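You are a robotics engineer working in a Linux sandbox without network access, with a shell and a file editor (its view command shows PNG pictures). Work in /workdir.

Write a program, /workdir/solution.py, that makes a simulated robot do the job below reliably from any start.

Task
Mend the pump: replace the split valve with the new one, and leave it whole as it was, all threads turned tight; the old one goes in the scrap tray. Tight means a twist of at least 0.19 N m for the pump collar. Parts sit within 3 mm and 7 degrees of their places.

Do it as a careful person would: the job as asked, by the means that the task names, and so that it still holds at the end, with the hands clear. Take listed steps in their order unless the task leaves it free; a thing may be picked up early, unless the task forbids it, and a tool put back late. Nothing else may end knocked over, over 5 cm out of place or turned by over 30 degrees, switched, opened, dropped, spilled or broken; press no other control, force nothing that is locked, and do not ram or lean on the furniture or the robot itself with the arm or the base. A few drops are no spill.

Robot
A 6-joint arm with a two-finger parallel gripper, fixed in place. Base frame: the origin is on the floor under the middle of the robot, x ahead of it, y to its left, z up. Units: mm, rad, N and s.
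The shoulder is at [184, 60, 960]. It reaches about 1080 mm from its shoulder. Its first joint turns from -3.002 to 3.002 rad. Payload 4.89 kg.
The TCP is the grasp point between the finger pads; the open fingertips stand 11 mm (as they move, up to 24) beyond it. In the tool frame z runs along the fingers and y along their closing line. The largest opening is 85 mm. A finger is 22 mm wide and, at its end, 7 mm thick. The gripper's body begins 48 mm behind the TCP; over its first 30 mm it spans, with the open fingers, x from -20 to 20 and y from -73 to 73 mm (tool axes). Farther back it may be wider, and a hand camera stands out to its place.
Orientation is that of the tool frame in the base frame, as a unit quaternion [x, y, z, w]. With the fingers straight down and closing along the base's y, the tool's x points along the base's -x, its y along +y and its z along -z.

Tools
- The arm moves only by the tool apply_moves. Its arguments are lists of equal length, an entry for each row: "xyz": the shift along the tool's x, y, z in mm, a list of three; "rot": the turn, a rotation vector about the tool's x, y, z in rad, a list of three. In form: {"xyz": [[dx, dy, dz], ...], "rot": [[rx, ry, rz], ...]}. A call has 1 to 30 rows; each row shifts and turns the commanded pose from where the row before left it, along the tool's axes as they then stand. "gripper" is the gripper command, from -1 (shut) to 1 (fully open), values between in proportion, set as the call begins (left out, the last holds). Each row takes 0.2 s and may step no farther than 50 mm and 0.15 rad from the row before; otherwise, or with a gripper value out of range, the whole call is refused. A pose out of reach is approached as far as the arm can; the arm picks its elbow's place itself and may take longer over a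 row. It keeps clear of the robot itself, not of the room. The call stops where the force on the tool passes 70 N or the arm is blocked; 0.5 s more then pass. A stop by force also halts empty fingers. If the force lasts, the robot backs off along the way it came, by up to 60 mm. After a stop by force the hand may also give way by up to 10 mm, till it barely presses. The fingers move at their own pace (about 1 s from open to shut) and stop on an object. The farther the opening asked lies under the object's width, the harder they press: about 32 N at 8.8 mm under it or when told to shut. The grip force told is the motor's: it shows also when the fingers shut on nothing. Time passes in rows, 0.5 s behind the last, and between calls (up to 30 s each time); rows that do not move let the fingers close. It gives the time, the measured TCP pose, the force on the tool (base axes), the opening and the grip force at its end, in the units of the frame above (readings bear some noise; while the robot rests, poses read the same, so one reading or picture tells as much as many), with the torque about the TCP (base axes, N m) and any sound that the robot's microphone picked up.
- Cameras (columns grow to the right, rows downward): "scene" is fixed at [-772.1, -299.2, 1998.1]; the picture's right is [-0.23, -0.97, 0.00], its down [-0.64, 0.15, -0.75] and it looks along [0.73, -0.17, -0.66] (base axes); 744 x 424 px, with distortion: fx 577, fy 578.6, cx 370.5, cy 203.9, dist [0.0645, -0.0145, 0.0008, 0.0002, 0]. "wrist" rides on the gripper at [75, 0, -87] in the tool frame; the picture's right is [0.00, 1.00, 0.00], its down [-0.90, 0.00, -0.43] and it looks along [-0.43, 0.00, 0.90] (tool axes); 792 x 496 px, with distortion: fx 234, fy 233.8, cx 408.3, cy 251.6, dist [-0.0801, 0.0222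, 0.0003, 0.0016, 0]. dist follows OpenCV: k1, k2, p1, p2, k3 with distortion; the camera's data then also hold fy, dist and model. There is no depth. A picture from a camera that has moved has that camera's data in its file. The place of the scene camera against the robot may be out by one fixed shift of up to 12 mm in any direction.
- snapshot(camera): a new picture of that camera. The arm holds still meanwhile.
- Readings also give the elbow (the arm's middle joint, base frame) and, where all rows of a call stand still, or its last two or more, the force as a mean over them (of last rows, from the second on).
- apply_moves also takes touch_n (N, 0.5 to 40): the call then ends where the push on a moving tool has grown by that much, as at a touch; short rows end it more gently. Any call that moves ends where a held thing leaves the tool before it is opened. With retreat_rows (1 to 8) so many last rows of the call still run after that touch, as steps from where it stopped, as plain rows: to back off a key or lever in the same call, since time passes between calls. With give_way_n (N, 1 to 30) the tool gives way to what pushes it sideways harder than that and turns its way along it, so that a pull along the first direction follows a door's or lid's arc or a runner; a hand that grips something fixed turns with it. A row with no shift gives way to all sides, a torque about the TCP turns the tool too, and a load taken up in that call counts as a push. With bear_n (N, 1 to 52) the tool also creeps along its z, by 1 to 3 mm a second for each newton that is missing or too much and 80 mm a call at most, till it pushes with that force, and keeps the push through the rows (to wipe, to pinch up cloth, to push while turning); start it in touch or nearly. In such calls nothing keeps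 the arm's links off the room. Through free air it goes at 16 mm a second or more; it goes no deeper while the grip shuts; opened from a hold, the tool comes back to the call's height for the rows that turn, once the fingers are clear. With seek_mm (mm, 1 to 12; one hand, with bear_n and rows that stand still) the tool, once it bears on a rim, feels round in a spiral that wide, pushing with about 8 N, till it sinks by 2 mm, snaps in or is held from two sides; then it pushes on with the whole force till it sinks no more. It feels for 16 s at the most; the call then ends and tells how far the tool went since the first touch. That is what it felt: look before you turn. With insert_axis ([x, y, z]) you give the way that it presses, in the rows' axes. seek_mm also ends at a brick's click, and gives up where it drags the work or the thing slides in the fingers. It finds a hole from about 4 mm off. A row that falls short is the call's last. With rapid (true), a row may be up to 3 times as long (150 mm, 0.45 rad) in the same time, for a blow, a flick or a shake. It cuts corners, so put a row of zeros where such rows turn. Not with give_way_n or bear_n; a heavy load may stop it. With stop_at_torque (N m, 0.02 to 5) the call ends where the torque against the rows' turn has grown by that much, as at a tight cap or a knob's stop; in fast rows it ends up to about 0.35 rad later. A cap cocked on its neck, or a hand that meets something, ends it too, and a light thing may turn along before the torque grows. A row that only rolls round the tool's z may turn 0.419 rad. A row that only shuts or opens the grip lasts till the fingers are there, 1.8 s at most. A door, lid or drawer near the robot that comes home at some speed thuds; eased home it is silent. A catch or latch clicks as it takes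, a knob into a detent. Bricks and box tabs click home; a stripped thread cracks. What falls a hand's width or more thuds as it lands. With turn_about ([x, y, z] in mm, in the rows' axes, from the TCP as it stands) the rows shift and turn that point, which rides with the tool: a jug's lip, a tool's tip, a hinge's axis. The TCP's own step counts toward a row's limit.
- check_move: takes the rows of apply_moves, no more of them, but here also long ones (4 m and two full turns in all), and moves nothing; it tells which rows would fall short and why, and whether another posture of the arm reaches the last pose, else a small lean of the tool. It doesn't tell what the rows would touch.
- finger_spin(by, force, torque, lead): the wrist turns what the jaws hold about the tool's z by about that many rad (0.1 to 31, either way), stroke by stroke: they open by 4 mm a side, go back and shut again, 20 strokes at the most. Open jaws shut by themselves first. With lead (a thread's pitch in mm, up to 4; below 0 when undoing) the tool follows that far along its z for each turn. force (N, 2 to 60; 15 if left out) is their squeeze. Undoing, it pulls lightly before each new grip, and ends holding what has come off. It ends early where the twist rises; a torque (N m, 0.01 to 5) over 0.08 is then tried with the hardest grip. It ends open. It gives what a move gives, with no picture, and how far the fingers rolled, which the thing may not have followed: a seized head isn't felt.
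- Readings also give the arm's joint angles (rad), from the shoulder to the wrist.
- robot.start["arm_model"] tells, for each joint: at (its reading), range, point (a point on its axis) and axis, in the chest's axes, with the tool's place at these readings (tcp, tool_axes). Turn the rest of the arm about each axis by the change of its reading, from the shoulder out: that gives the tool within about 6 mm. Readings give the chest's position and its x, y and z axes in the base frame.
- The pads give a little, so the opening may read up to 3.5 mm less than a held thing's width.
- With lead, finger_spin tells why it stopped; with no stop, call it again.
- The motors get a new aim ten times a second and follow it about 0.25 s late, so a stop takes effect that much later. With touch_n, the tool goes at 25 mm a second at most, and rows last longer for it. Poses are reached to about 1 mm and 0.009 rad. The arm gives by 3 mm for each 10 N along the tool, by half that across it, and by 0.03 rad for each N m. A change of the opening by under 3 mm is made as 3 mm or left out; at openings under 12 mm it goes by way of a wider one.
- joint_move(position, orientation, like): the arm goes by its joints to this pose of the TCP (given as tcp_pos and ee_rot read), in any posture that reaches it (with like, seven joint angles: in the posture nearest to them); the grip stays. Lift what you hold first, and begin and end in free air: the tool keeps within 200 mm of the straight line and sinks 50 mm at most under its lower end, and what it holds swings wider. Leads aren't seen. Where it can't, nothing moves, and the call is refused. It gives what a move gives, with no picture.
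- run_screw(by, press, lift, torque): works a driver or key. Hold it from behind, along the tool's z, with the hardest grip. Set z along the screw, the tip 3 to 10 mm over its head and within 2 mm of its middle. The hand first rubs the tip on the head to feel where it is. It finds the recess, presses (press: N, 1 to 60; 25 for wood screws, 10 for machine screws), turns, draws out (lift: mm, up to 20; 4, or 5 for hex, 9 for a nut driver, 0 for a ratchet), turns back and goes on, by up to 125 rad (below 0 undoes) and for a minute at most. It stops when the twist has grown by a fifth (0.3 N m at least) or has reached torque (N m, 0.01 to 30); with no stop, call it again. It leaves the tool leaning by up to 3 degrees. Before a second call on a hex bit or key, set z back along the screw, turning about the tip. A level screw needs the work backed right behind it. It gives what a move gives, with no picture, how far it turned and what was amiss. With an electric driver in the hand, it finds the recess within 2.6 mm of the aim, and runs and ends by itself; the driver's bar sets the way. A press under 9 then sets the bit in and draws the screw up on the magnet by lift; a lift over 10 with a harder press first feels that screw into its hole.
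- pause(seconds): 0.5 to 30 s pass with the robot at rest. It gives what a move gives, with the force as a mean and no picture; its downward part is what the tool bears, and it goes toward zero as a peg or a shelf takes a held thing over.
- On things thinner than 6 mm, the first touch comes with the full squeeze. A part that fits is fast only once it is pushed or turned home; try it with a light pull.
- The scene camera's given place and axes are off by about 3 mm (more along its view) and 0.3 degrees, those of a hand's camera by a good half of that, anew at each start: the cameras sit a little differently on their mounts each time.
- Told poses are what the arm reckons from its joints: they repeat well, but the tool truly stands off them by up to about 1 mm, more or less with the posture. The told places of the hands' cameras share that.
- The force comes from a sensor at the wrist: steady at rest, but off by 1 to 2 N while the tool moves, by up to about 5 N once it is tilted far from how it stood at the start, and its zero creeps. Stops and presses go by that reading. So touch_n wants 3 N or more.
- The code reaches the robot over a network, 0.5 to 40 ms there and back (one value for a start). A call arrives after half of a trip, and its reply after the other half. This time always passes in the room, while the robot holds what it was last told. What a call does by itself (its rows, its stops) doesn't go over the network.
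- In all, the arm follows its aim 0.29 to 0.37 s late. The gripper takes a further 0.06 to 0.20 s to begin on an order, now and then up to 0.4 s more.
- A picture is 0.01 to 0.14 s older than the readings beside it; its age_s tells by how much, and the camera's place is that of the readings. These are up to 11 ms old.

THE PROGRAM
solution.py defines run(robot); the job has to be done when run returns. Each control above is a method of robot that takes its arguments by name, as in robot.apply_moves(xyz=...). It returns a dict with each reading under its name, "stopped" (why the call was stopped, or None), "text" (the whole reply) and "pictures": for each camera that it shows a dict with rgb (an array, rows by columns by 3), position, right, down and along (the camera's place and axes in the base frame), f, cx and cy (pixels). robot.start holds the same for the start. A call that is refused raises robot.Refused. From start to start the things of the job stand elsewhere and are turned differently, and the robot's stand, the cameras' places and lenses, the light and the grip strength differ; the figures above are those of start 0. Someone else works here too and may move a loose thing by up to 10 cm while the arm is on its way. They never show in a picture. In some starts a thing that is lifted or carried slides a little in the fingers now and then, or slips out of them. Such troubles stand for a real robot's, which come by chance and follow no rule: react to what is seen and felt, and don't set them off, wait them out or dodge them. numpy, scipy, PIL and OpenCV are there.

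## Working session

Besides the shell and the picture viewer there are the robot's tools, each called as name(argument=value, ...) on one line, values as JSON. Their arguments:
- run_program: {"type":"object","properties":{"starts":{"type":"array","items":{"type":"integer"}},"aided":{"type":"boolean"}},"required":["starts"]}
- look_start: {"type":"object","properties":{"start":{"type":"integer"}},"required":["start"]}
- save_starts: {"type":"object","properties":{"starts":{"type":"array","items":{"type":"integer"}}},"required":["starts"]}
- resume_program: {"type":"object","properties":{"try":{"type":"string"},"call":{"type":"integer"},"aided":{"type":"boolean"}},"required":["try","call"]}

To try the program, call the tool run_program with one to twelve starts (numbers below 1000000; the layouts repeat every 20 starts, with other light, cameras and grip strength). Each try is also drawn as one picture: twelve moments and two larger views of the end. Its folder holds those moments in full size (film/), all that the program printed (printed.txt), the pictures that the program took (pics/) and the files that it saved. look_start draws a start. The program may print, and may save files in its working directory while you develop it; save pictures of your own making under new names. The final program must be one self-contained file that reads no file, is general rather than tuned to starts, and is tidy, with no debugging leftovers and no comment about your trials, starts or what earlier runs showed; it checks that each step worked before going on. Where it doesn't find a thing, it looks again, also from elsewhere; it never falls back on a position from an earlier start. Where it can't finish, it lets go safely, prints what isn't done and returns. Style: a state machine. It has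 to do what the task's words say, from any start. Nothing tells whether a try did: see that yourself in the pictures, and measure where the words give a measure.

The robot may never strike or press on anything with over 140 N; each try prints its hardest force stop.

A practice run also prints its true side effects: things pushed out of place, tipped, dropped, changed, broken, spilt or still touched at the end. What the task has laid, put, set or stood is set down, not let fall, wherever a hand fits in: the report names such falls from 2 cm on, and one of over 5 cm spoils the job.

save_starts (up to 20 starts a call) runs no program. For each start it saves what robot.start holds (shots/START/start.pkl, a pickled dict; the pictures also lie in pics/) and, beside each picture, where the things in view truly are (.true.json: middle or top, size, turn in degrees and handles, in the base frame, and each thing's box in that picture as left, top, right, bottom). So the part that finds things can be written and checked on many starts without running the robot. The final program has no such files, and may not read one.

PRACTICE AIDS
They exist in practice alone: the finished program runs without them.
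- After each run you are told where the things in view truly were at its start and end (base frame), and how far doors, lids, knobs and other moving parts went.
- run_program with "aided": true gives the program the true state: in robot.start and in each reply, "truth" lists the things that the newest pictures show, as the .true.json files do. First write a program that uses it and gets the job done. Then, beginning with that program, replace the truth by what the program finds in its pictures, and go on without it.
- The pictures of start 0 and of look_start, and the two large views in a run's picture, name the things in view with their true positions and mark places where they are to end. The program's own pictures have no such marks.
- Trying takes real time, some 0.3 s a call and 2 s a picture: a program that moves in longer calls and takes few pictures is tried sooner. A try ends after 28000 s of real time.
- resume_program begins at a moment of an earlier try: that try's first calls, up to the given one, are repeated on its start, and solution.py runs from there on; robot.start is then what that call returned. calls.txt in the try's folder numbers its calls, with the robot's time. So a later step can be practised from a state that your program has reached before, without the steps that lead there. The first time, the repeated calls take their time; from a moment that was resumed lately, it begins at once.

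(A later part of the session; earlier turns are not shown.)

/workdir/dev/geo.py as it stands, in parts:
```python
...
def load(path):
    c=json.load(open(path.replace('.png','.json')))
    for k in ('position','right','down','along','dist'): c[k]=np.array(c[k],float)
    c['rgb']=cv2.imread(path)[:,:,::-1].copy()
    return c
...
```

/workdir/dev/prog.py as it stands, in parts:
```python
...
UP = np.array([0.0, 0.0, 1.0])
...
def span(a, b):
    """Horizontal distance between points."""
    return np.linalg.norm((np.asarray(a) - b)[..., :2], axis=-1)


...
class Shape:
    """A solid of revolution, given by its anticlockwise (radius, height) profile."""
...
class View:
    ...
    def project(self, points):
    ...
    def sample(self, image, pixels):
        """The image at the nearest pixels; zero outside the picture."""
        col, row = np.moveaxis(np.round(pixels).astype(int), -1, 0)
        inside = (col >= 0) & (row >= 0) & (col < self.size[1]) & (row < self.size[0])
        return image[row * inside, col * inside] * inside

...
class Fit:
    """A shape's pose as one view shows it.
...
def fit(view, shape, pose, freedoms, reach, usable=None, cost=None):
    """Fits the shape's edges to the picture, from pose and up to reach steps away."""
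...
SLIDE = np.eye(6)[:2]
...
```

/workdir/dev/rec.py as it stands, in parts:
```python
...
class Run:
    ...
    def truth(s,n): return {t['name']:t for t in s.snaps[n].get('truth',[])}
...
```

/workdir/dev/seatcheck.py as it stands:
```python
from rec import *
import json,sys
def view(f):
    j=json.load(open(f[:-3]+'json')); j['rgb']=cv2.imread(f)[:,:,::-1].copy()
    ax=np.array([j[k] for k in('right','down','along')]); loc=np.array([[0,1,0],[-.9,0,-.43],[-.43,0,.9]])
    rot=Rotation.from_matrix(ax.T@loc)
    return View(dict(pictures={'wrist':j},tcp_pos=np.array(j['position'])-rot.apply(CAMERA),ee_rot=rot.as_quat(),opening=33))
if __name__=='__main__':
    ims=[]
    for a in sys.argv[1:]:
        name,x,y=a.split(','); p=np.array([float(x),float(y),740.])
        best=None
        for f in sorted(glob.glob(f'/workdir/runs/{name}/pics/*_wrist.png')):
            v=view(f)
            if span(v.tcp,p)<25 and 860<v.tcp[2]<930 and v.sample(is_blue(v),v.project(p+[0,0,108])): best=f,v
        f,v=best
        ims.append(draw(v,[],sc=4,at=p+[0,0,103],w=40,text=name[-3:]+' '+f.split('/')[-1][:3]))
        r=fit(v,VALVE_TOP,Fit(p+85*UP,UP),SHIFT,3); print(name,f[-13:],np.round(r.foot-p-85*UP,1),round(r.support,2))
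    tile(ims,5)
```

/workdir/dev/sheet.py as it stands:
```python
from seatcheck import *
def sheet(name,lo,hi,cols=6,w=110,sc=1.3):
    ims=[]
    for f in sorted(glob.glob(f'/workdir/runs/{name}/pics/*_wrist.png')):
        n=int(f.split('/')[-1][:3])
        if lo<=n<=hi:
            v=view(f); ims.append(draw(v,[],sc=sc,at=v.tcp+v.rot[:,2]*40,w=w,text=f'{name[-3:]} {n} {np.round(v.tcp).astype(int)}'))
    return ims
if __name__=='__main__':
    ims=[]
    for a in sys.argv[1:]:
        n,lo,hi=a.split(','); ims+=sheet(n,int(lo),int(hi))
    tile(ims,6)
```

View /workdir/pics/b302.png

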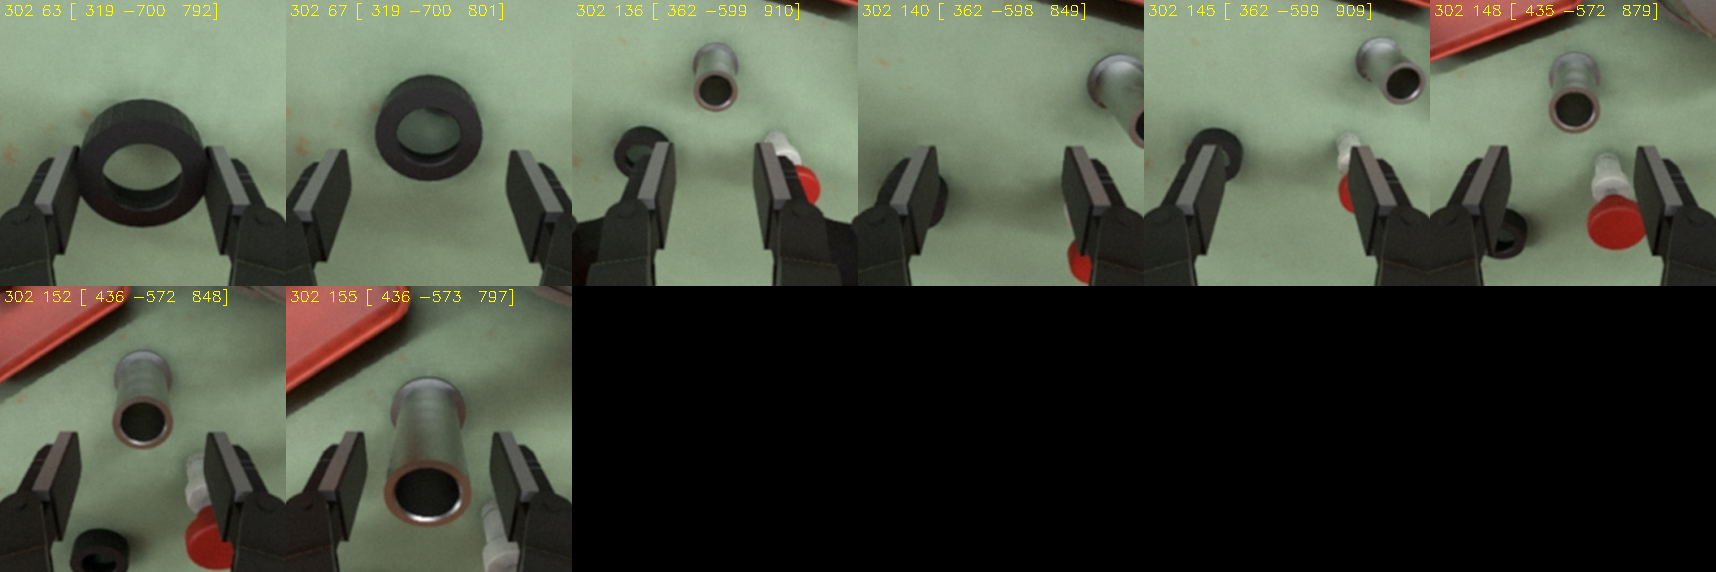

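View /workdir/pics/a.png

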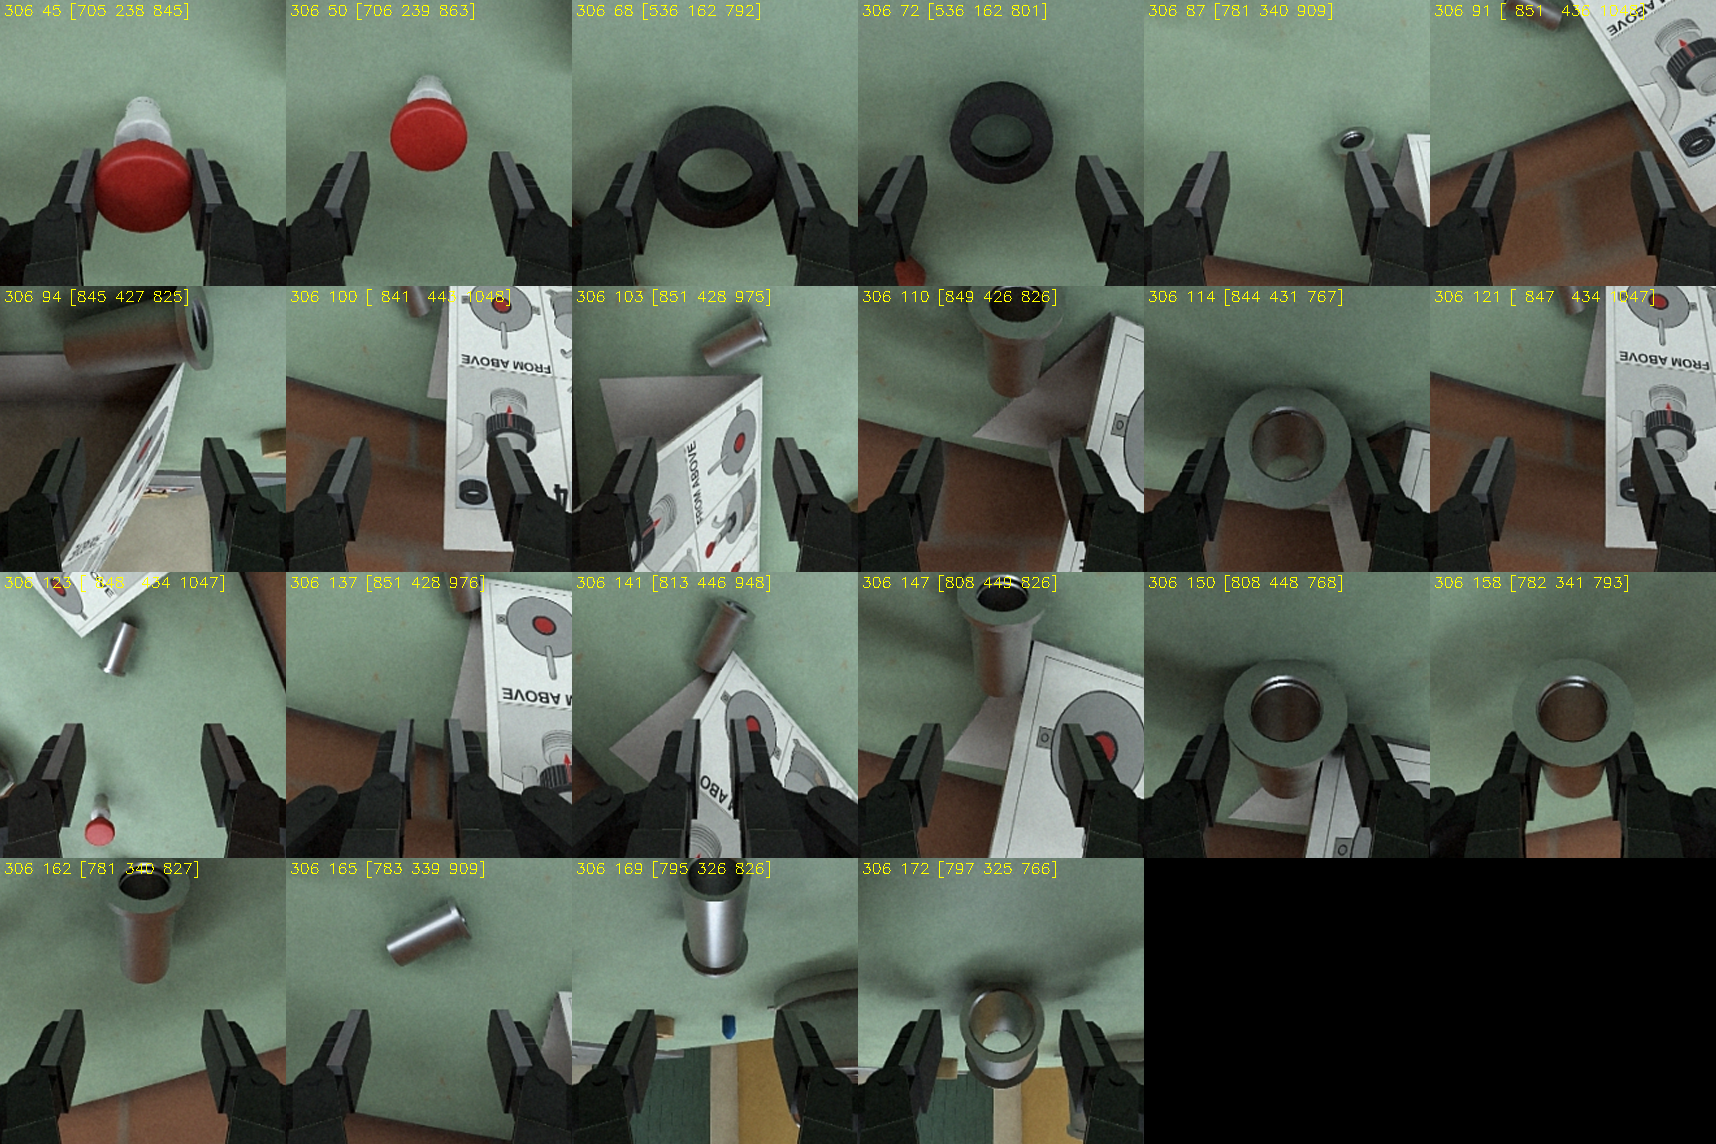

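run_program(starts=[310,311,312,313,314,315,316,317,318,319])

```text
start 310: the program ran to its end; ended at 488 s after 180 calls; force stops 0; side effects: none; picture: runs/036_start310/film.png
truly, at the start (base frame, mm): new valve middle [661.0, -622.0, 757.0], turned -40.0 degrees; pump barrel middle [520.0, -495.0, 869.0], turned 180.0 degrees; pump plunger middle [520.0, -495.0, 904.0], turned 180.0 degrees; pump collar middle [520.0, -495.0, 838.0], turned 180.0 degrees; plunger top middle [520.0, -495.0, 939.0], turned 180.0 degrees; spump scrap top [260.0, -579.0, 744.0], turned 150.0 degrees
truly, at the end (base frame, mm): pump barrel middle [521.0, -494.0, 869.0], turned 179.0 degrees; pump plunger middle [520.0, -494.0, 904.0], turned -180.0 degrees; pump collar middle [520.0, -495.0, 838.0], turned 179.0 degrees; plunger top middle [520.0, -494.0, 939.0], turned -180.0 degrees; split valve middle [260.0, -578.0, 761.0], turned 135.0 degrees; spump scrap top [260.0, -579.0, 744.0], turned 150.0 degrees; plunger rest middle [790.0, -565.0, 754.0], turned 180.0 degrees; scrap tray middle [260.0, -579.0, 755.0], turned 150.0 degrees
The pump is mended and the split valve is in the scrap tray.

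start 311: the program ran to its end; ended at 510 s after 179 calls; force stops 0; side effects: none; picture: runs/036_start311/film.png
truly, at the start (base frame, mm): new valve middle [682.0, -320.0, 757.0], turned 165.0 degrees; pump barrel middle [470.0, -495.0, 869.0], turned 180.0 degrees; pump plunger middle [470.0, -495.0, 904.0], turned 180.0 degrees; pump collar middle [470.0, -495.0, 838.0], turned 180.0 degrees; plunger top middle [470.0, -495.0, 939.0], turned 180.0 degrees; spump scrap top [240.0, -672.0, 744.0], turned 154.0 degrees
truly, at the end (base frame, mm): pump barrel middle [470.0, -495.0, 869.0], turned 180.0 degrees; pump plunger middle [470.0, -495.0, 904.0], turned 180.0 degrees; pump collar middle [470.0, -495.0, 838.0], turned -176.0 degrees; plunger top middle [470.0, -495.0, 939.0], turned 180.0 degrees; split valve middle [240.0, -671.0, 761.0], turned 135.0 degrees; spump scrap top [240.0, -672.0, 744.0], turned 154.0 degrees; plunger rest middle [740.0, -565.0, 754.0], turned 180.0 degrees; scrap tray middle [240.0, -672.0, 755.0], turned 154.0 degrees; sauce pump leaflet middle [674.0, -786.0, 873.0], turned 166.0 degrees
The pump is mended and the split valve is in the scrap tray.

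start 312: the program ran to its end; ended at 916 s after 303 calls; force stops 0; side effects: none; picture: runs/036_start312/film.png
truly, at the start (base frame, mm): new valve middle [371.0, 543.0, 757.0], turned 125.0 degrees; pump barrel middle [530.0, 545.0, 869.0], turned 0.0 degrees; pump plunger middle [530.0, 545.0, 904.0], turned 0.0 degrees; pump collar middle [530.0, 545.0, 838.0], turned 0.0 degrees; plunger top middle [530.0, 545.0, 939.0], turned 0.0 degrees; spump scrap top [727.0, 519.0, 744.0], turned 14.0 degrees
truly, at the end (base frame, mm): pump barrel middle [530.0, 544.0, 869.0], turned -62.0 degrees; pump plunger middle [531.0, 545.0, 904.0], turned 14.0 degrees; pump collar middle [530.0, 545.0, 838.0], turned 4.0 degrees; plunger top middle [531.0, 545.0, 939.0], turned 14.0 degrees; split valve middle [726.0, 519.0, 761.0], turned -15.0 degrees; spump scrap top [727.0, 519.0, 744.0], turned 14.0 degrees; scrap tray middle [727.0, 519.0, 755.0], turned 14.0 degrees; sauce pump leaflet middle [327.0, 818.0, 873.0], turned 6.0 degrees; plunger rest middle [246.0, 619.0, 754.0], turned -2.0 degrees
Trying to put the barrel back: the barrel slipped out of the fingers.
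The pump is mended and the split valve is in the scrap tray.

start 313: the program ran to its end; ended at 537 s after 192 calls; force stops 0; side effects: none; picture: runs/036_start313/film.png
truly, at the start (base frame, mm): new valve middle [749.0, -550.0, 757.0], turned 120.0 degrees; pump barrel middle [620.0, -645.0, 869.0], turned 180.0 degrees; pump plunger middle [620.0, -645.0, 904.0], turned 180.0 degrees; pump collar middle [620.0, -645.0, 838.0], turned 180.0 degrees; plunger top middle [620.0, -645.0, 939.0], turned 180.0 degrees; spump scrap top [359.0, -739.0, 744.0], turned -172.0 degrees
truly, at the end (base frame, mm): pump barrel middle [620.0, -645.0, 869.0], turned -94.0 degrees; pump plunger middle [620.0, -644.0, 904.0], turned 180.0 degrees; pump collar middle [620.0, -645.0, 838.0], turned 180.0 degrees; plunger top middle [620.0, -644.0, 939.0], turned 180.0 degrees; split valve middle [358.0, -738.0, 761.0], turned 165.0 degrees; spump scrap top [359.0, -739.0, 744.0], turned -172.0 degrees; plunger rest middle [890.0, -715.0, 754.0], turned 180.0 degrees; scrap tray middle [359.0, -739.0, 755.0], turned -172.0 degrees; sauce pump leaflet middle [892.0, -897.0, 873.0], turned -175.0 degrees
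Trying to put the barrel back: the barrel is not where it was.
The pump is mended and the split valve is in the scrap tray.

start 314: the program ran to its end; ended at 490 s after 174 calls; force stops 0; side effects: none; picture: runs/036_start314/film.png
truly, at the start (base frame, mm): new valve middle [535.0, 475.0, 757.0], turned 179.0 degrees; pump barrel middle [645.0, 570.0, 869.0], turned -90.0 degrees; pump plunger middle [645.0, 570.0, 904.0], turned -90.0 degrees; pump collar middle [645.0, 570.0, 838.0], turned -90.0 degrees; plunger top middle [645.0, 570.0, 939.0], turned -90.0 degrees; spump scrap top [756.0, 317.0, 744.0], turned -53.0 degrees
truly, at the end (base frame, mm): pump barrel middle [645.0, 570.0, 869.0], turned -87.0 degrees; pump plunger middle [645.0, 570.0, 904.0], turned -90.0 degrees; pump collar middle [645.0, 570.0, 838.0], turned -99.0 degrees; plunger top middle [645.0, 570.0, 939.0], turned -90.0 degrees; split valve middle [755.0, 316.0, 761.0], turned -105.0 degrees; spump scrap top [756.0, 317.0, 744.0], turned -53.0 degrees; plunger rest middle [715.0, 840.0, 754.0], turned -90.0 degrees; scrap tray middle [756.0, 317.0, 755.0], turned -53.0 degrees
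The pump is mended and the split valve is in the scrap tray.

start 315: the program ran to its end; ended at 600 s after 224 calls; force stops 0; side effects: none; picture: runs/036_start315/film.png
truly, at the start (base frame, mm): new valve middle [661.0, -323.0, 757.0], turned -137.0 degrees; pump barrel middle [520.0, -495.0, 869.0], turned 180.0 degrees; pump plunger middle [520.0, -495.0, 904.0], turned 180.0 degrees; pump collar middle [520.0, -495.0, 838.0], turned 180.0 degrees; plunger top middle [520.0, -495.0, 939.0], turned 180.0 degrees; spump scrap top [262.0, -500.0, 744.0], turned 141.0 degrees
truly, at the end (base frame, mm): pump barrel middle [520.0, -495.0, 869.0], turned -105.0 degrees; pump plunger middle [521.0, -496.0, 904.0], turned -180.0 degrees; pump collar middle [520.0, -495.0, 838.0], turned 180.0 degrees; plunger top middle [521.0, -496.0, 939.0], turned -180.0 degrees; split valve middle [262.0, -499.0, 761.0], turned 120.0 degrees; spump scrap top [262.0, -500.0, 744.0], turned 141.0 degrees; scrap tray middle [262.0, -500.0, 755.0], turned 141.0 degrees; plunger rest middle [790.0, -565.0, 754.0], turned 180.0 degrees; sauce pump leaflet middle [719.0, -771.0, 873.0], turned -169.0 degrees
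Trying to put the barrel back: the barrel slipped out of the fingers.
The pump is mended and the split valve is in the scrap tray.

start 316: the program ran to its end; ended at 509 s after 177 calls; force stops 0; side effects: none; picture: runs/036_start316/film.png
truly, at the start (base frame, mm): new valve middle [619.0, -438.0, 757.0], turned 65.0 degrees; pump barrel middle [520.0, -545.0, 869.0], turned 180.0 degrees; pump plunger middle [520.0, -545.0, 904.0], turned 180.0 degrees; pump collar middle [520.0, -545.0, 838.0], turned 180.0 degrees; plunger top middle [520.0, -545.0, 939.0], turned 180.0 degrees; spump scrap top [338.0, -577.0, 744.0], turned -164.0 degrees; scrap tray middle [338.0, -577.0, 755.0], turned -164.0 degrees
truly, at the end (base frame, mm): pump barrel middle [520.0, -545.0, 869.0], turned -178.0 degrees; pump plunger middle [520.0, -545.0, 904.0], turned -180.0 degrees; pump collar middle [520.0, -545.0, 838.0], turned -171.0 degrees; plunger top middle [520.0, -545.0, 939.0], turned -180.0 degrees; split valve middle [338.0, -577.0, 761.0], turned 165.0 degrees; spump scrap top [338.0, -577.0, 744.0], turned -164.0 degrees; scrap tray middle [338.0, -577.0, 755.0], turned -164.0 degrees; plunger rest middle [790.0, -615.0, 754.0], turned 180.0 degrees; sauce pump leaflet middle [747.0, -798.0, 873.0], turned 168.0 degrees
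The pump is mended and the split valve is in the scrap tray.

start 317: the program ran to its end; ended at 543 s after 192 calls; force stops 0; side effects: none; picture: runs/036_start317/film.png
truly, at the start (base frame, mm): new valve middle [600.0, -356.0, 757.0], turned -101.0 degrees; pump barrel middle [470.0, -495.0, 869.0], turned 180.0 degrees; pump plunger middle [470.0, -495.0, 904.0], turned 180.0 degrees; pump collar middle [470.0, -495.0, 838.0], turned 180.0 degrees; plunger top middle [470.0, -495.0, 939.0], turned 180.0 degrees; spump scrap top [233.0, -459.0, 744.0], turned -156.0 degrees; scrap tray middle [233.0, -459.0, 755.0], turned -156.0 degrees
truly, at the end (base frame, mm): pump barrel middle [470.0, -495.0, 869.0], turned -179.0 degrees; pump plunger middle [471.0, -495.0, 904.0], turned 180.0 degrees; pump collar middle [470.0, -495.0, 838.0], turned -177.0 degrees; plunger top middle [471.0, -495.0, 939.0], turned 180.0 degrees; split valve middle [233.0, -459.0, 761.0], turned 165.0 degrees; spump scrap top [233.0, -459.0, 744.0], turned -156.0 degrees; scrap tray middle [233.0, -459.0, 755.0], turned -156.0 degrees; plunger rest middle [740.0, -565.0, 754.0], turned -180.0 degrees; sauce pump leaflet middle [689.0, -771.0, 873.0], turned 179.0 degrees
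Trying to put the collar back: the collar is not where it was.
The pump is mended and the split valve is in the scrap tray.

start 318: the program ran to its end; ended at 496 s after 181 calls; force stops 0; side effects: none; picture: runs/036_start318/film.png
truly, at the start (base frame, mm): new valve middle [511.0, -476.0, 757.0], turned -1.0 degrees; pump barrel middle [520.0, -595.0, 869.0], turned 180.0 degrees; pump plunger middle [520.0, -595.0, 904.0], turned 180.0 degrees; pump collar middle [520.0, -595.0, 838.0], turned 180.0 degrees; plunger top middle [520.0, -595.0, 939.0], turned 180.0 degrees; spump scrap top [304.0, -665.0, 744.0], turned 150.0 degrees
truly, at the end (base frame, mm): pump barrel middle [520.0, -595.0, 869.0], turned -177.0 degrees; pump plunger middle [520.0, -596.0, 904.0], turned -180.0 degrees; pump collar middle [520.0, -595.0, 838.0], turned -169.0 degrees; plunger top middle [520.0, -596.0, 939.0], turned -180.0 degrees; split valve middle [303.0, -665.0, 761.0], turned 136.0 degrees; spump scrap top [304.0, -665.0, 744.0], turned 150.0 degrees; scrap tray middle [304.0, -665.0, 755.0], turned 150.0 degrees; plunger rest middle [790.0, -665.0, 754.0], turned 180.0 degrees
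The pump is mended and the split valve is in the scrap tray.

start 319: the program ran to its end; ended at 630 s after 248 calls; force stops 0; side effects: none; picture: runs/036_start319/film.png
truly, at the start (base frame, mm): new valve middle [799.0, -466.0, 757.0], turned -161.0 degrees; pump barrel middle [570.0, -495.0, 869.0], turned 180.0 degrees; pump plunger middle [570.0, -495.0, 904.0], turned 180.0 degrees; pump collar middle [570.0, -495.0, 838.0], turned 180.0 degrees; plunger top middle [570.0, -495.0, 939.0], turned 180.0 degrees; spump scrap top [313.0, -447.0, 744.0], turned 162.0 degrees
truly, at the end (base frame, mm): pump barrel middle [570.0, -495.0, 869.0], turned 14.0 degrees; pump plunger middle [571.0, -495.0, 904.0], turned 180.0 degrees; pump collar middle [570.0, -495.0, 838.0], turned 175.0 degrees; plunger top middle [571.0, -495.0, 939.0], turned 180.0 degrees; split valve middle [313.0, -446.0, 761.0], turned 165.0 degrees; spump scrap top [313.0, -447.0, 744.0], turned 162.0 degrees; scrap tray middle [313.0, -447.0, 755.0], turned 162.0 degrees; plunger rest middle [840.0, -565.0, 754.0], turned 180.0 degrees; sauce pump leaflet middle [835.0, -749.0, 873.0], turned 175.0 degrees
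Trying to put the barrel back: the barrel is not where it was.
Trying to put the barrel back: the barrel slipped out of the fingers.
The pump is mended and the split valve is in the scrap tray.
```

```bash
cd /workdir/dev; cat > t1.py <<'E'
import glob,json
for lay in (12,19,2,5,1,9,11,13,15,16,17):
    seen={}
    for f in glob.glob('/workdir/shots/*/pics/*.true.json')+glob.glob('/workdir/shots/*/*.true.json'):
        if int(f.split('/')[3])%20!=lay: continue
        d=json.load(open(f)); d=d if isinstance(d,list) else d.get('things',d)
        for t in d:
            if t['name'] in('plunger rest','sauce pump leaflet'): seen.setdefault(t['name'],set()).add((*t['centre'],t.get('yaw')))
    print(lay,seen)
E
python3 t1.py
python3 seatcheck.py 036_start310,520,-495 036_start311,470,-495 036_start312,530,545 036_start313,620,-645 036_start314,645,570 036_start315,520,-495 036_start316,520,-545 036_start317,470,-495 036_start318,520,-595 036_start319,570,-495; cp ../pics/a.png ../pics/seat.png; python3 sheet.py 036_start312,128,262
```

```text
12 {'plunger rest': {(260.0, 615.0, 754.0, 0.0)}}
19 {}
2 {}
5 {}
1 {}
9 {}
11 {}
13 {}
15 {}
16 {}
17 {}
036_start310 123_wrist.png [-1.9  3.7  2.6] 1.0
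036_start311 123_wrist.png [-1.1  4.   5.8] 1.0
036_start312 118_wrist.png [-0.9 -3.3  3.3] 1.0
036_start313 126_wrist.png [-1.7  2.8  2.2] 1.0
036_start314 118_wrist.png [-1.3 -0.1 -1.3] 1.0
036_start315 134_wrist.png [2.  4.9 1.4] 1.0
036_start316 120_wrist.png [-1.1  1.1 -3.5] 1.0
036_start317 126_wrist.png [-1.   1.2  1.5] 1.0
036_start318 123_wrist.png [-2.9  1.9  0.4] 1.0
036_start319 124_wrist.png [-1.6  3.5  1.8] 1.0
```

View /workdir/pics/seat.png

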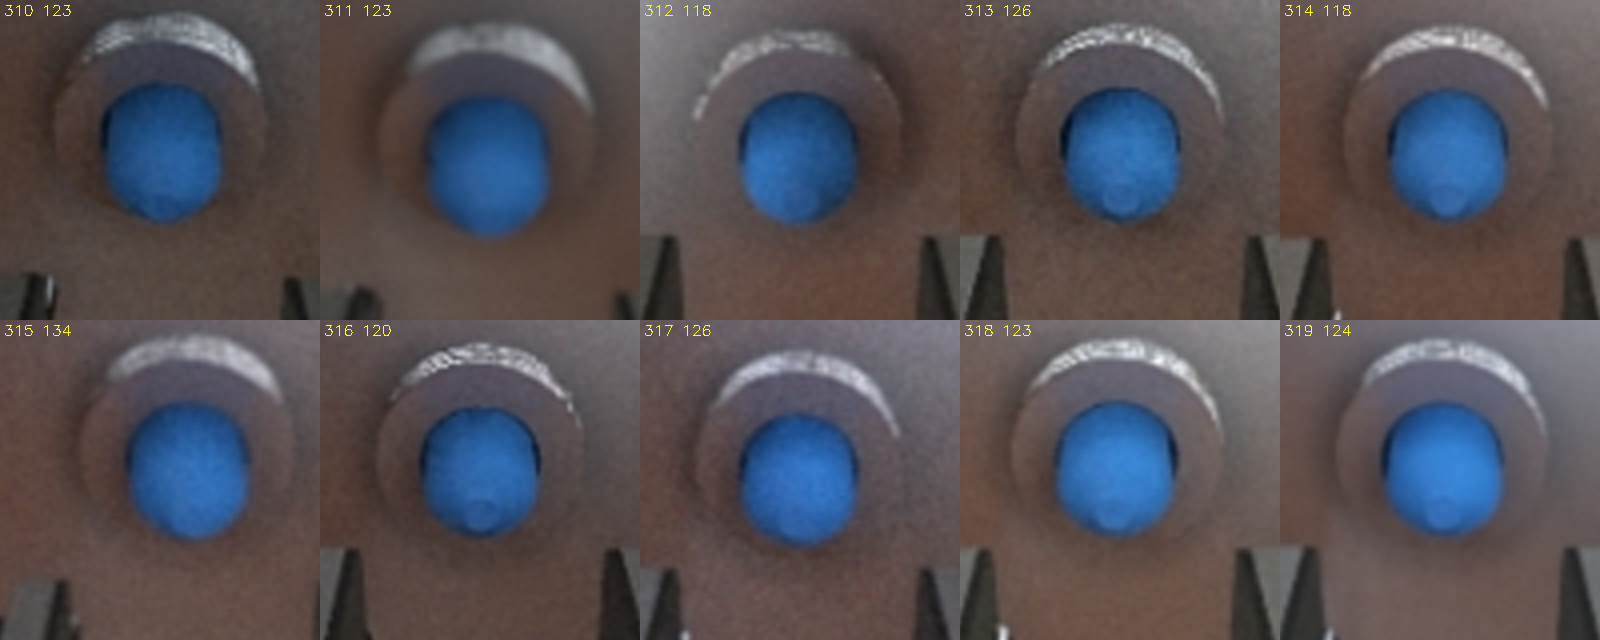

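View /workdir/pics/a.png

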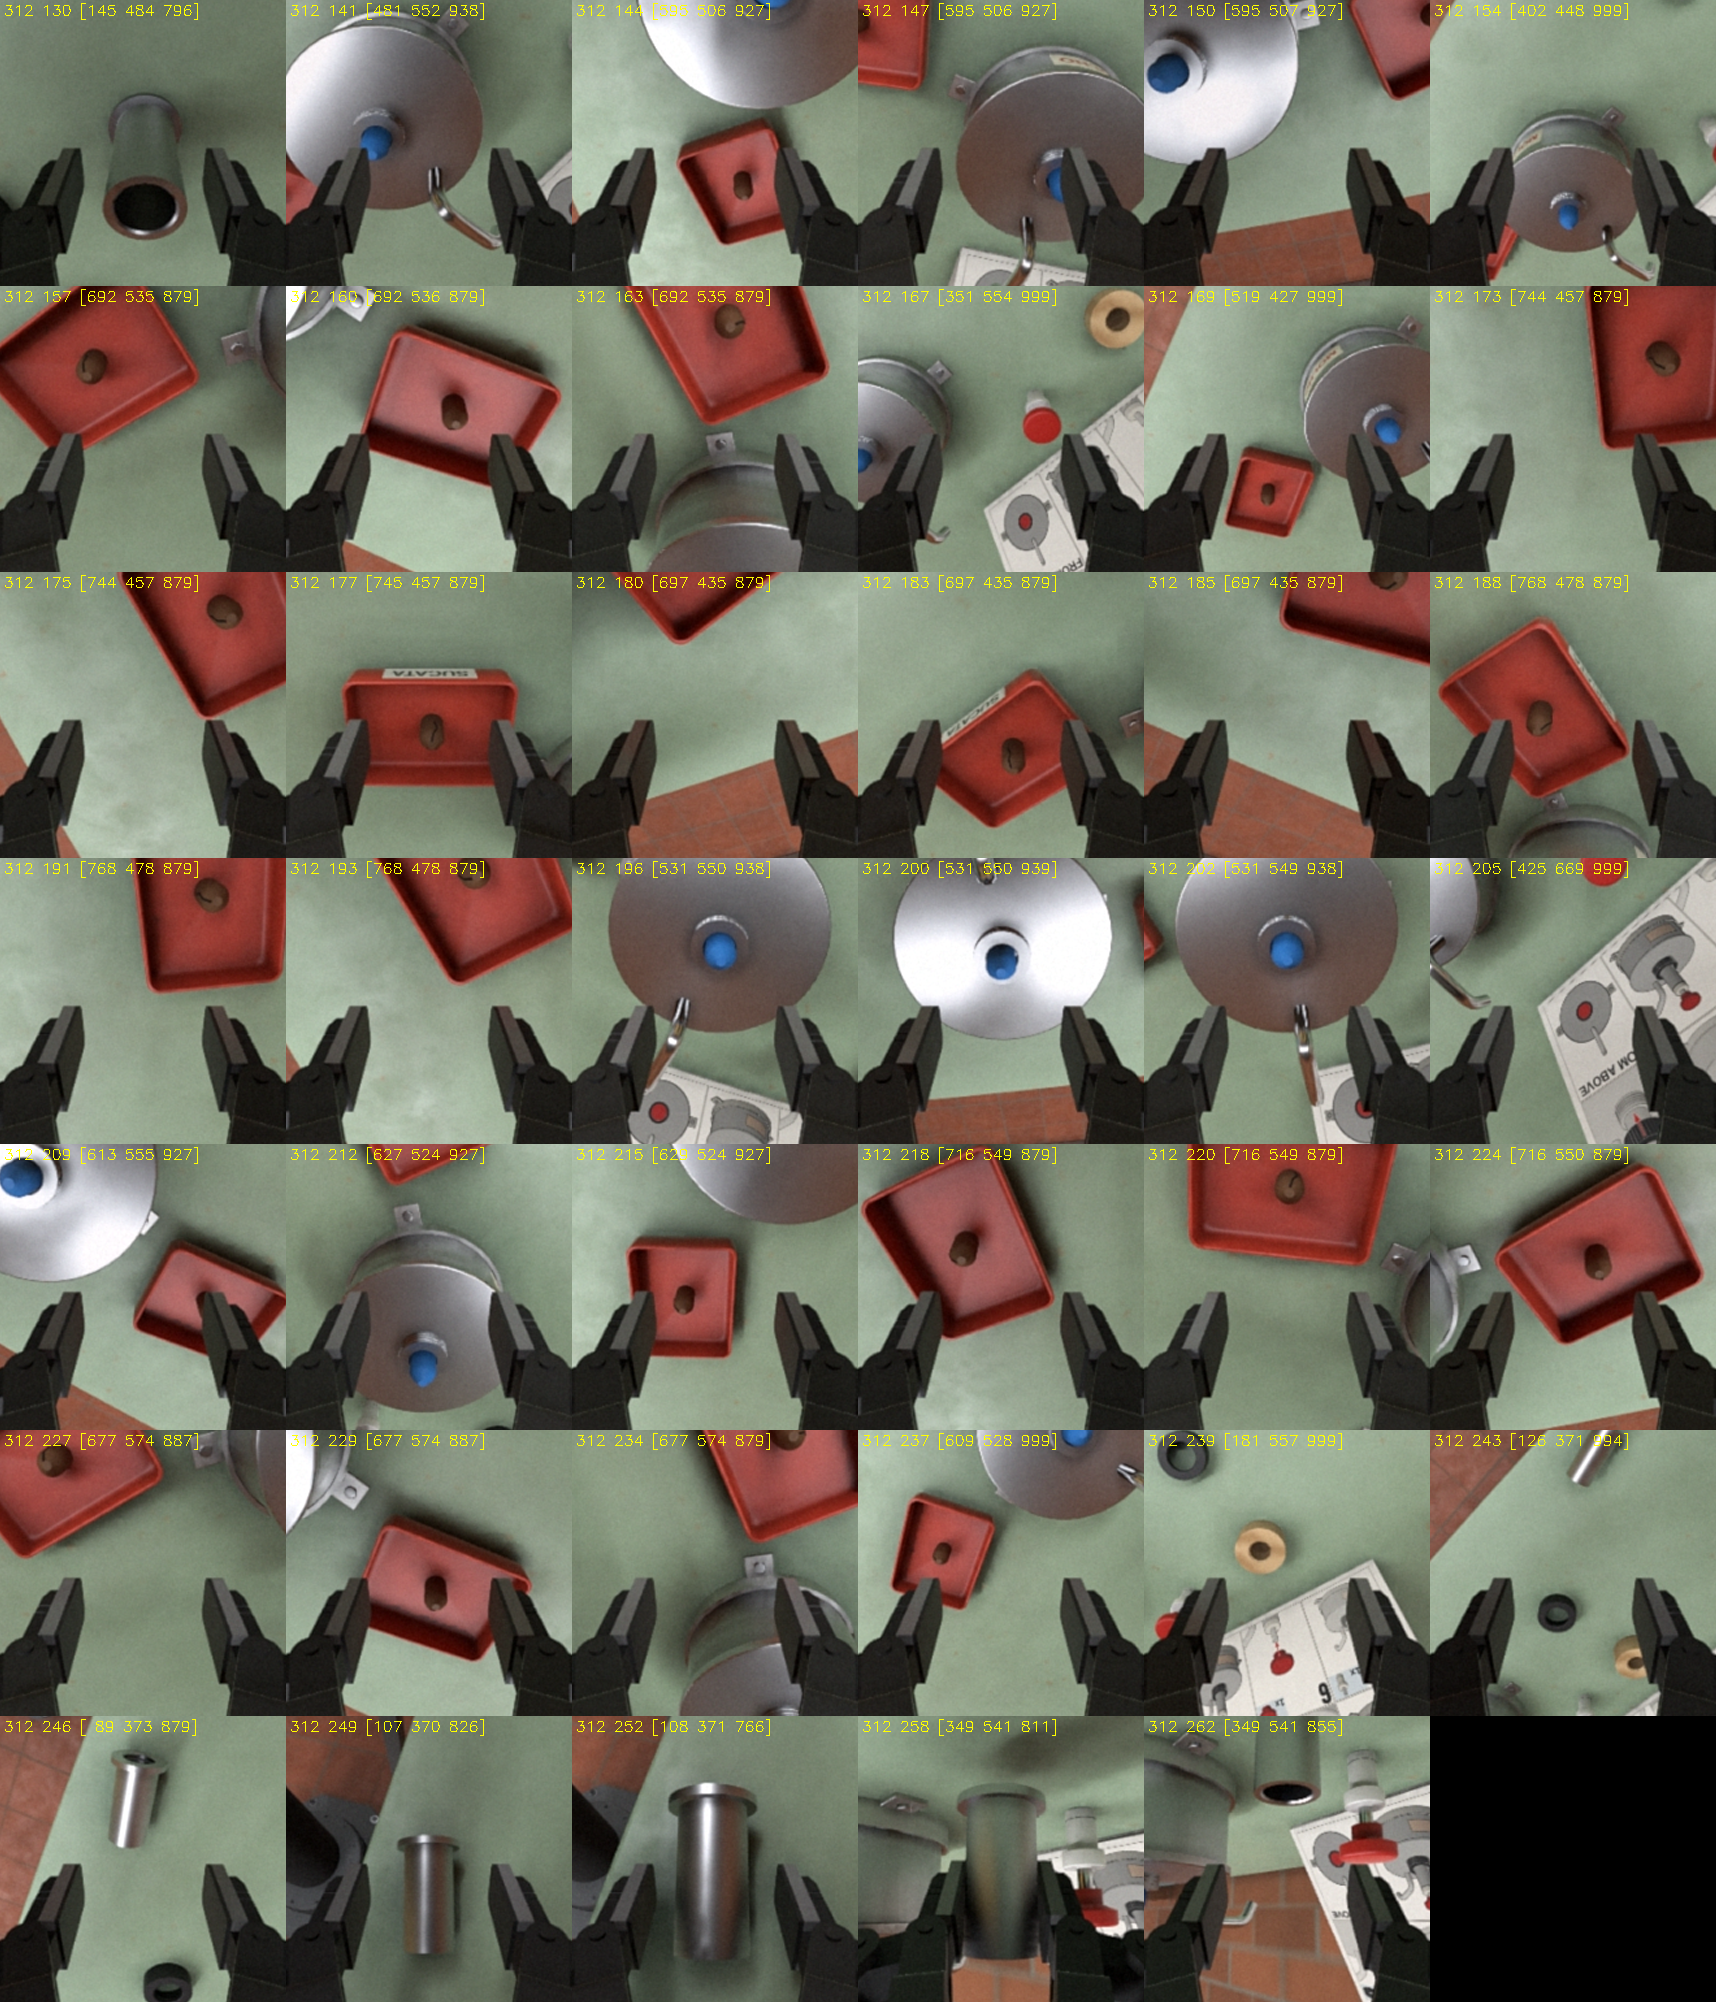

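```bash
cd /workdir/dev; cat > t1.py <<'E'
from seatcheck import *
for name in sorted(glob.glob('/workdir/runs/*_start[1357]9')):
    try: R=Run(name.split('/')[-1])
    except Exception: continue
    for n in sorted(R.snaps):
        t=R.truth(n).get('sauce pump leaflet')
        if t: print(name[-12:],n,t['centre'],t['yaw']); break
REST=Shape([(0,0),(30,0),(30,28),(0,28)])
for f in sorted(glob.glob('/workdir/runs/036_start312/pics/*_wrist.png')):
    v=view(f); p=np.array([253,617,740.])
    if span(v.tcp,p)<330 and v.sample(v.clear,v.project(p+14*UP)):
        r=fit(v,REST,Fit(p,UP),SLIDE,16)
        if r.support>.7: print(f[-13:-10],np.round(r.foot[:2]),round(r.support,2),np.round(v.tcp))
E
python3 t1.py; sed -n 128,142p ../runs/036_start312/calls.txt
```

```text
/019_start19 7 [835.0, -749.0, 873.0] 175.0
/024_start59 6 [835.0, -749.0, 873.0] 175.0
/025_start59 6 [835.0, -749.0, 873.0] 175.0
/028_start59 3 [835.0, -749.0, 873.0] 175.0
/034_start79 8 [835.0, -749.0, 873.0] 175.0
007 [262. 614.] 1.0 [ 531.  549. 1017.]
011 [262. 617.] 1.0 [533. 546. 989.]
015 [266. 615.] 0.97 [533. 546. 989.]
018 [262. 614.] 1.0 [533. 545. 989.]
031 [263. 615.] 0.99 [372. 646. 844.]
036 [262. 615.] 1.0 [373. 646. 862.]
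070 [259. 611.] 1.0 [145. 486. 821.]
076 [260. 611.] 0.97 [145. 485. 849.]
100 [262. 613.] 1.0 [372. 543. 909.]
103 [263. 614.] 0.98 [372. 543. 821.]
106 [263. 613.] 0.83 [373. 543. 779.]
114 [263. 614.] 1.0 [531. 546. 888.]
118 [263. 614.] 0.99 [531. 545. 906.]
122 [260. 611.] 0.99 [144. 483. 908.]
127 [260. 611.] 0.97 [144. 483. 848.]
141 [248. 619.] 1.0 [481. 552. 938.]
154 [247. 617.] 1.0 [402. 448. 999.]
167 [248. 618.] 1.0 [351. 554. 999.]
169 [248. 618.] 1.0 [519. 427. 999.]
200 [249. 621.] 0.99 [531. 550. 939.]
202 [250. 618.] 0.98 [531. 549. 938.]
205 [248. 619.] 0.99 [425. 669. 999.]
239 [247. 617.] 1.0 [181. 557. 999.]
258 [248. 618.] 0.86 [349. 541. 811.]
262 [248. 619.] 0.94 [349. 541. 855.]
266 [248. 618.] 1.0 [355. 547. 909.]
269 [248. 618.] 1.0 [355. 548. 848.]
272 [248. 618.] 0.94 [356. 549. 797.]
279 [248. 619.] 0.99 [532. 545. 929.]
283 [248. 619.] 0.98 [532. 545. 945.]
286 [247. 617.] 0.91 [272. 486. 909.]
300 [248. 618.] 1.0 [531. 545. 940.]
316 [248. 619.] 1.0 [374. 645. 909.]
320 [248. 619.] 0.99 [372. 645. 864.]
323 [248. 619.] 0.98 [373. 645. 821.]
331 [248. 618.] 1.0 [532. 546. 994.]
335 [248. 618.] 1.0 [532. 546. 995.]
341 [248. 619.] 1.0 [ 532.  545. 1025.]
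128 348.0 s snapshot
129 355.3 s apply_moves
130 360.3 s apply_moves
131 360.4 s snapshot
132 368.2 s apply_moves
133 369.6 s apply_moves
134 369.7 s snapshot
135 378.8 s apply_moves
136 378.9 s snapshot
137 390.5 s apply_moves
138 391.5 s apply_moves
139 391.5 s snapshot
140 397.3 s apply_moves
141 402.7 s apply_moves
142 402.8 s snapshot
```

View /workdir/runs/036_start312/film.png

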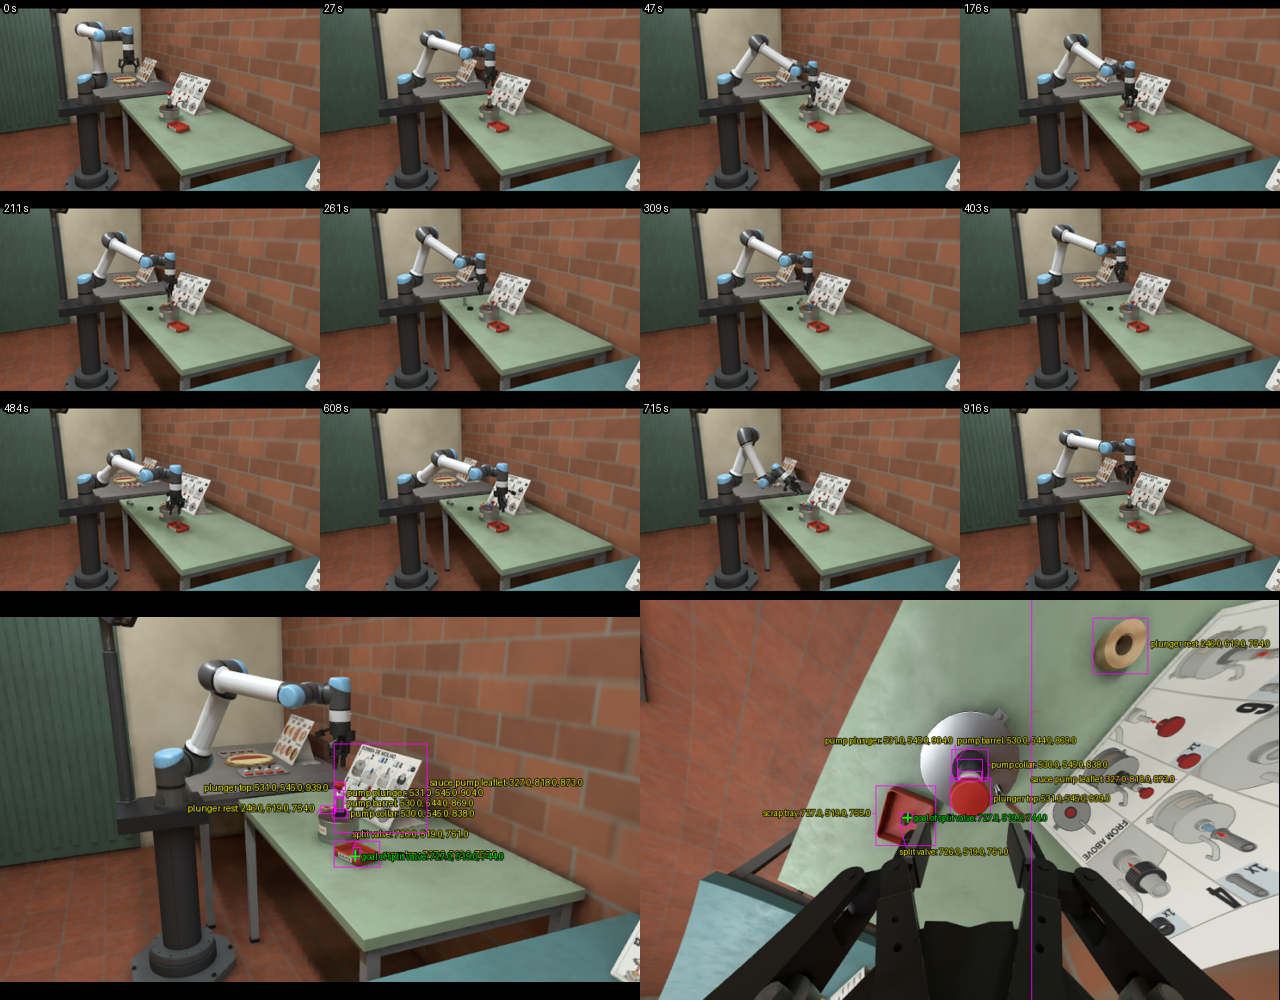

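```bash
cd /workdir/dev; python3 sheet.py 036_start313,128,146 036_start317,146,166 036_start319,126,145 035_start300,112,185; cd ..; md5sum solution.py runs/035_start300/solution.py runs/036_start319/solution.py; cat runs/03[56]_start*/printed.txt | sed 's/.*: the/the/' | sort | uniq -c; grep -l slipped runs/03[56]_start*/printed.txt | wc -l
```

```text
193dcffcecd54646c520a8f402b699cd  solution.py
193dcffcecd54646c520a8f402b699cd  runs/035_start300/solution.py
193dcffcecd54646c520a8f402b699cd  runs/036_start319/solution.py
     20 The pump is mended and the split valve is in the scrap tray.
      5 the barrel is not where it was.
      4 the barrel slipped out of the fingers.
      1 the collar is not where it was.
      3 the collar slipped out of the fingers.
      1 the new valve is not where it was.
      2 the new valve slipped out of the fingers.
      1 the split valve slipped out of the fingers.
7
```

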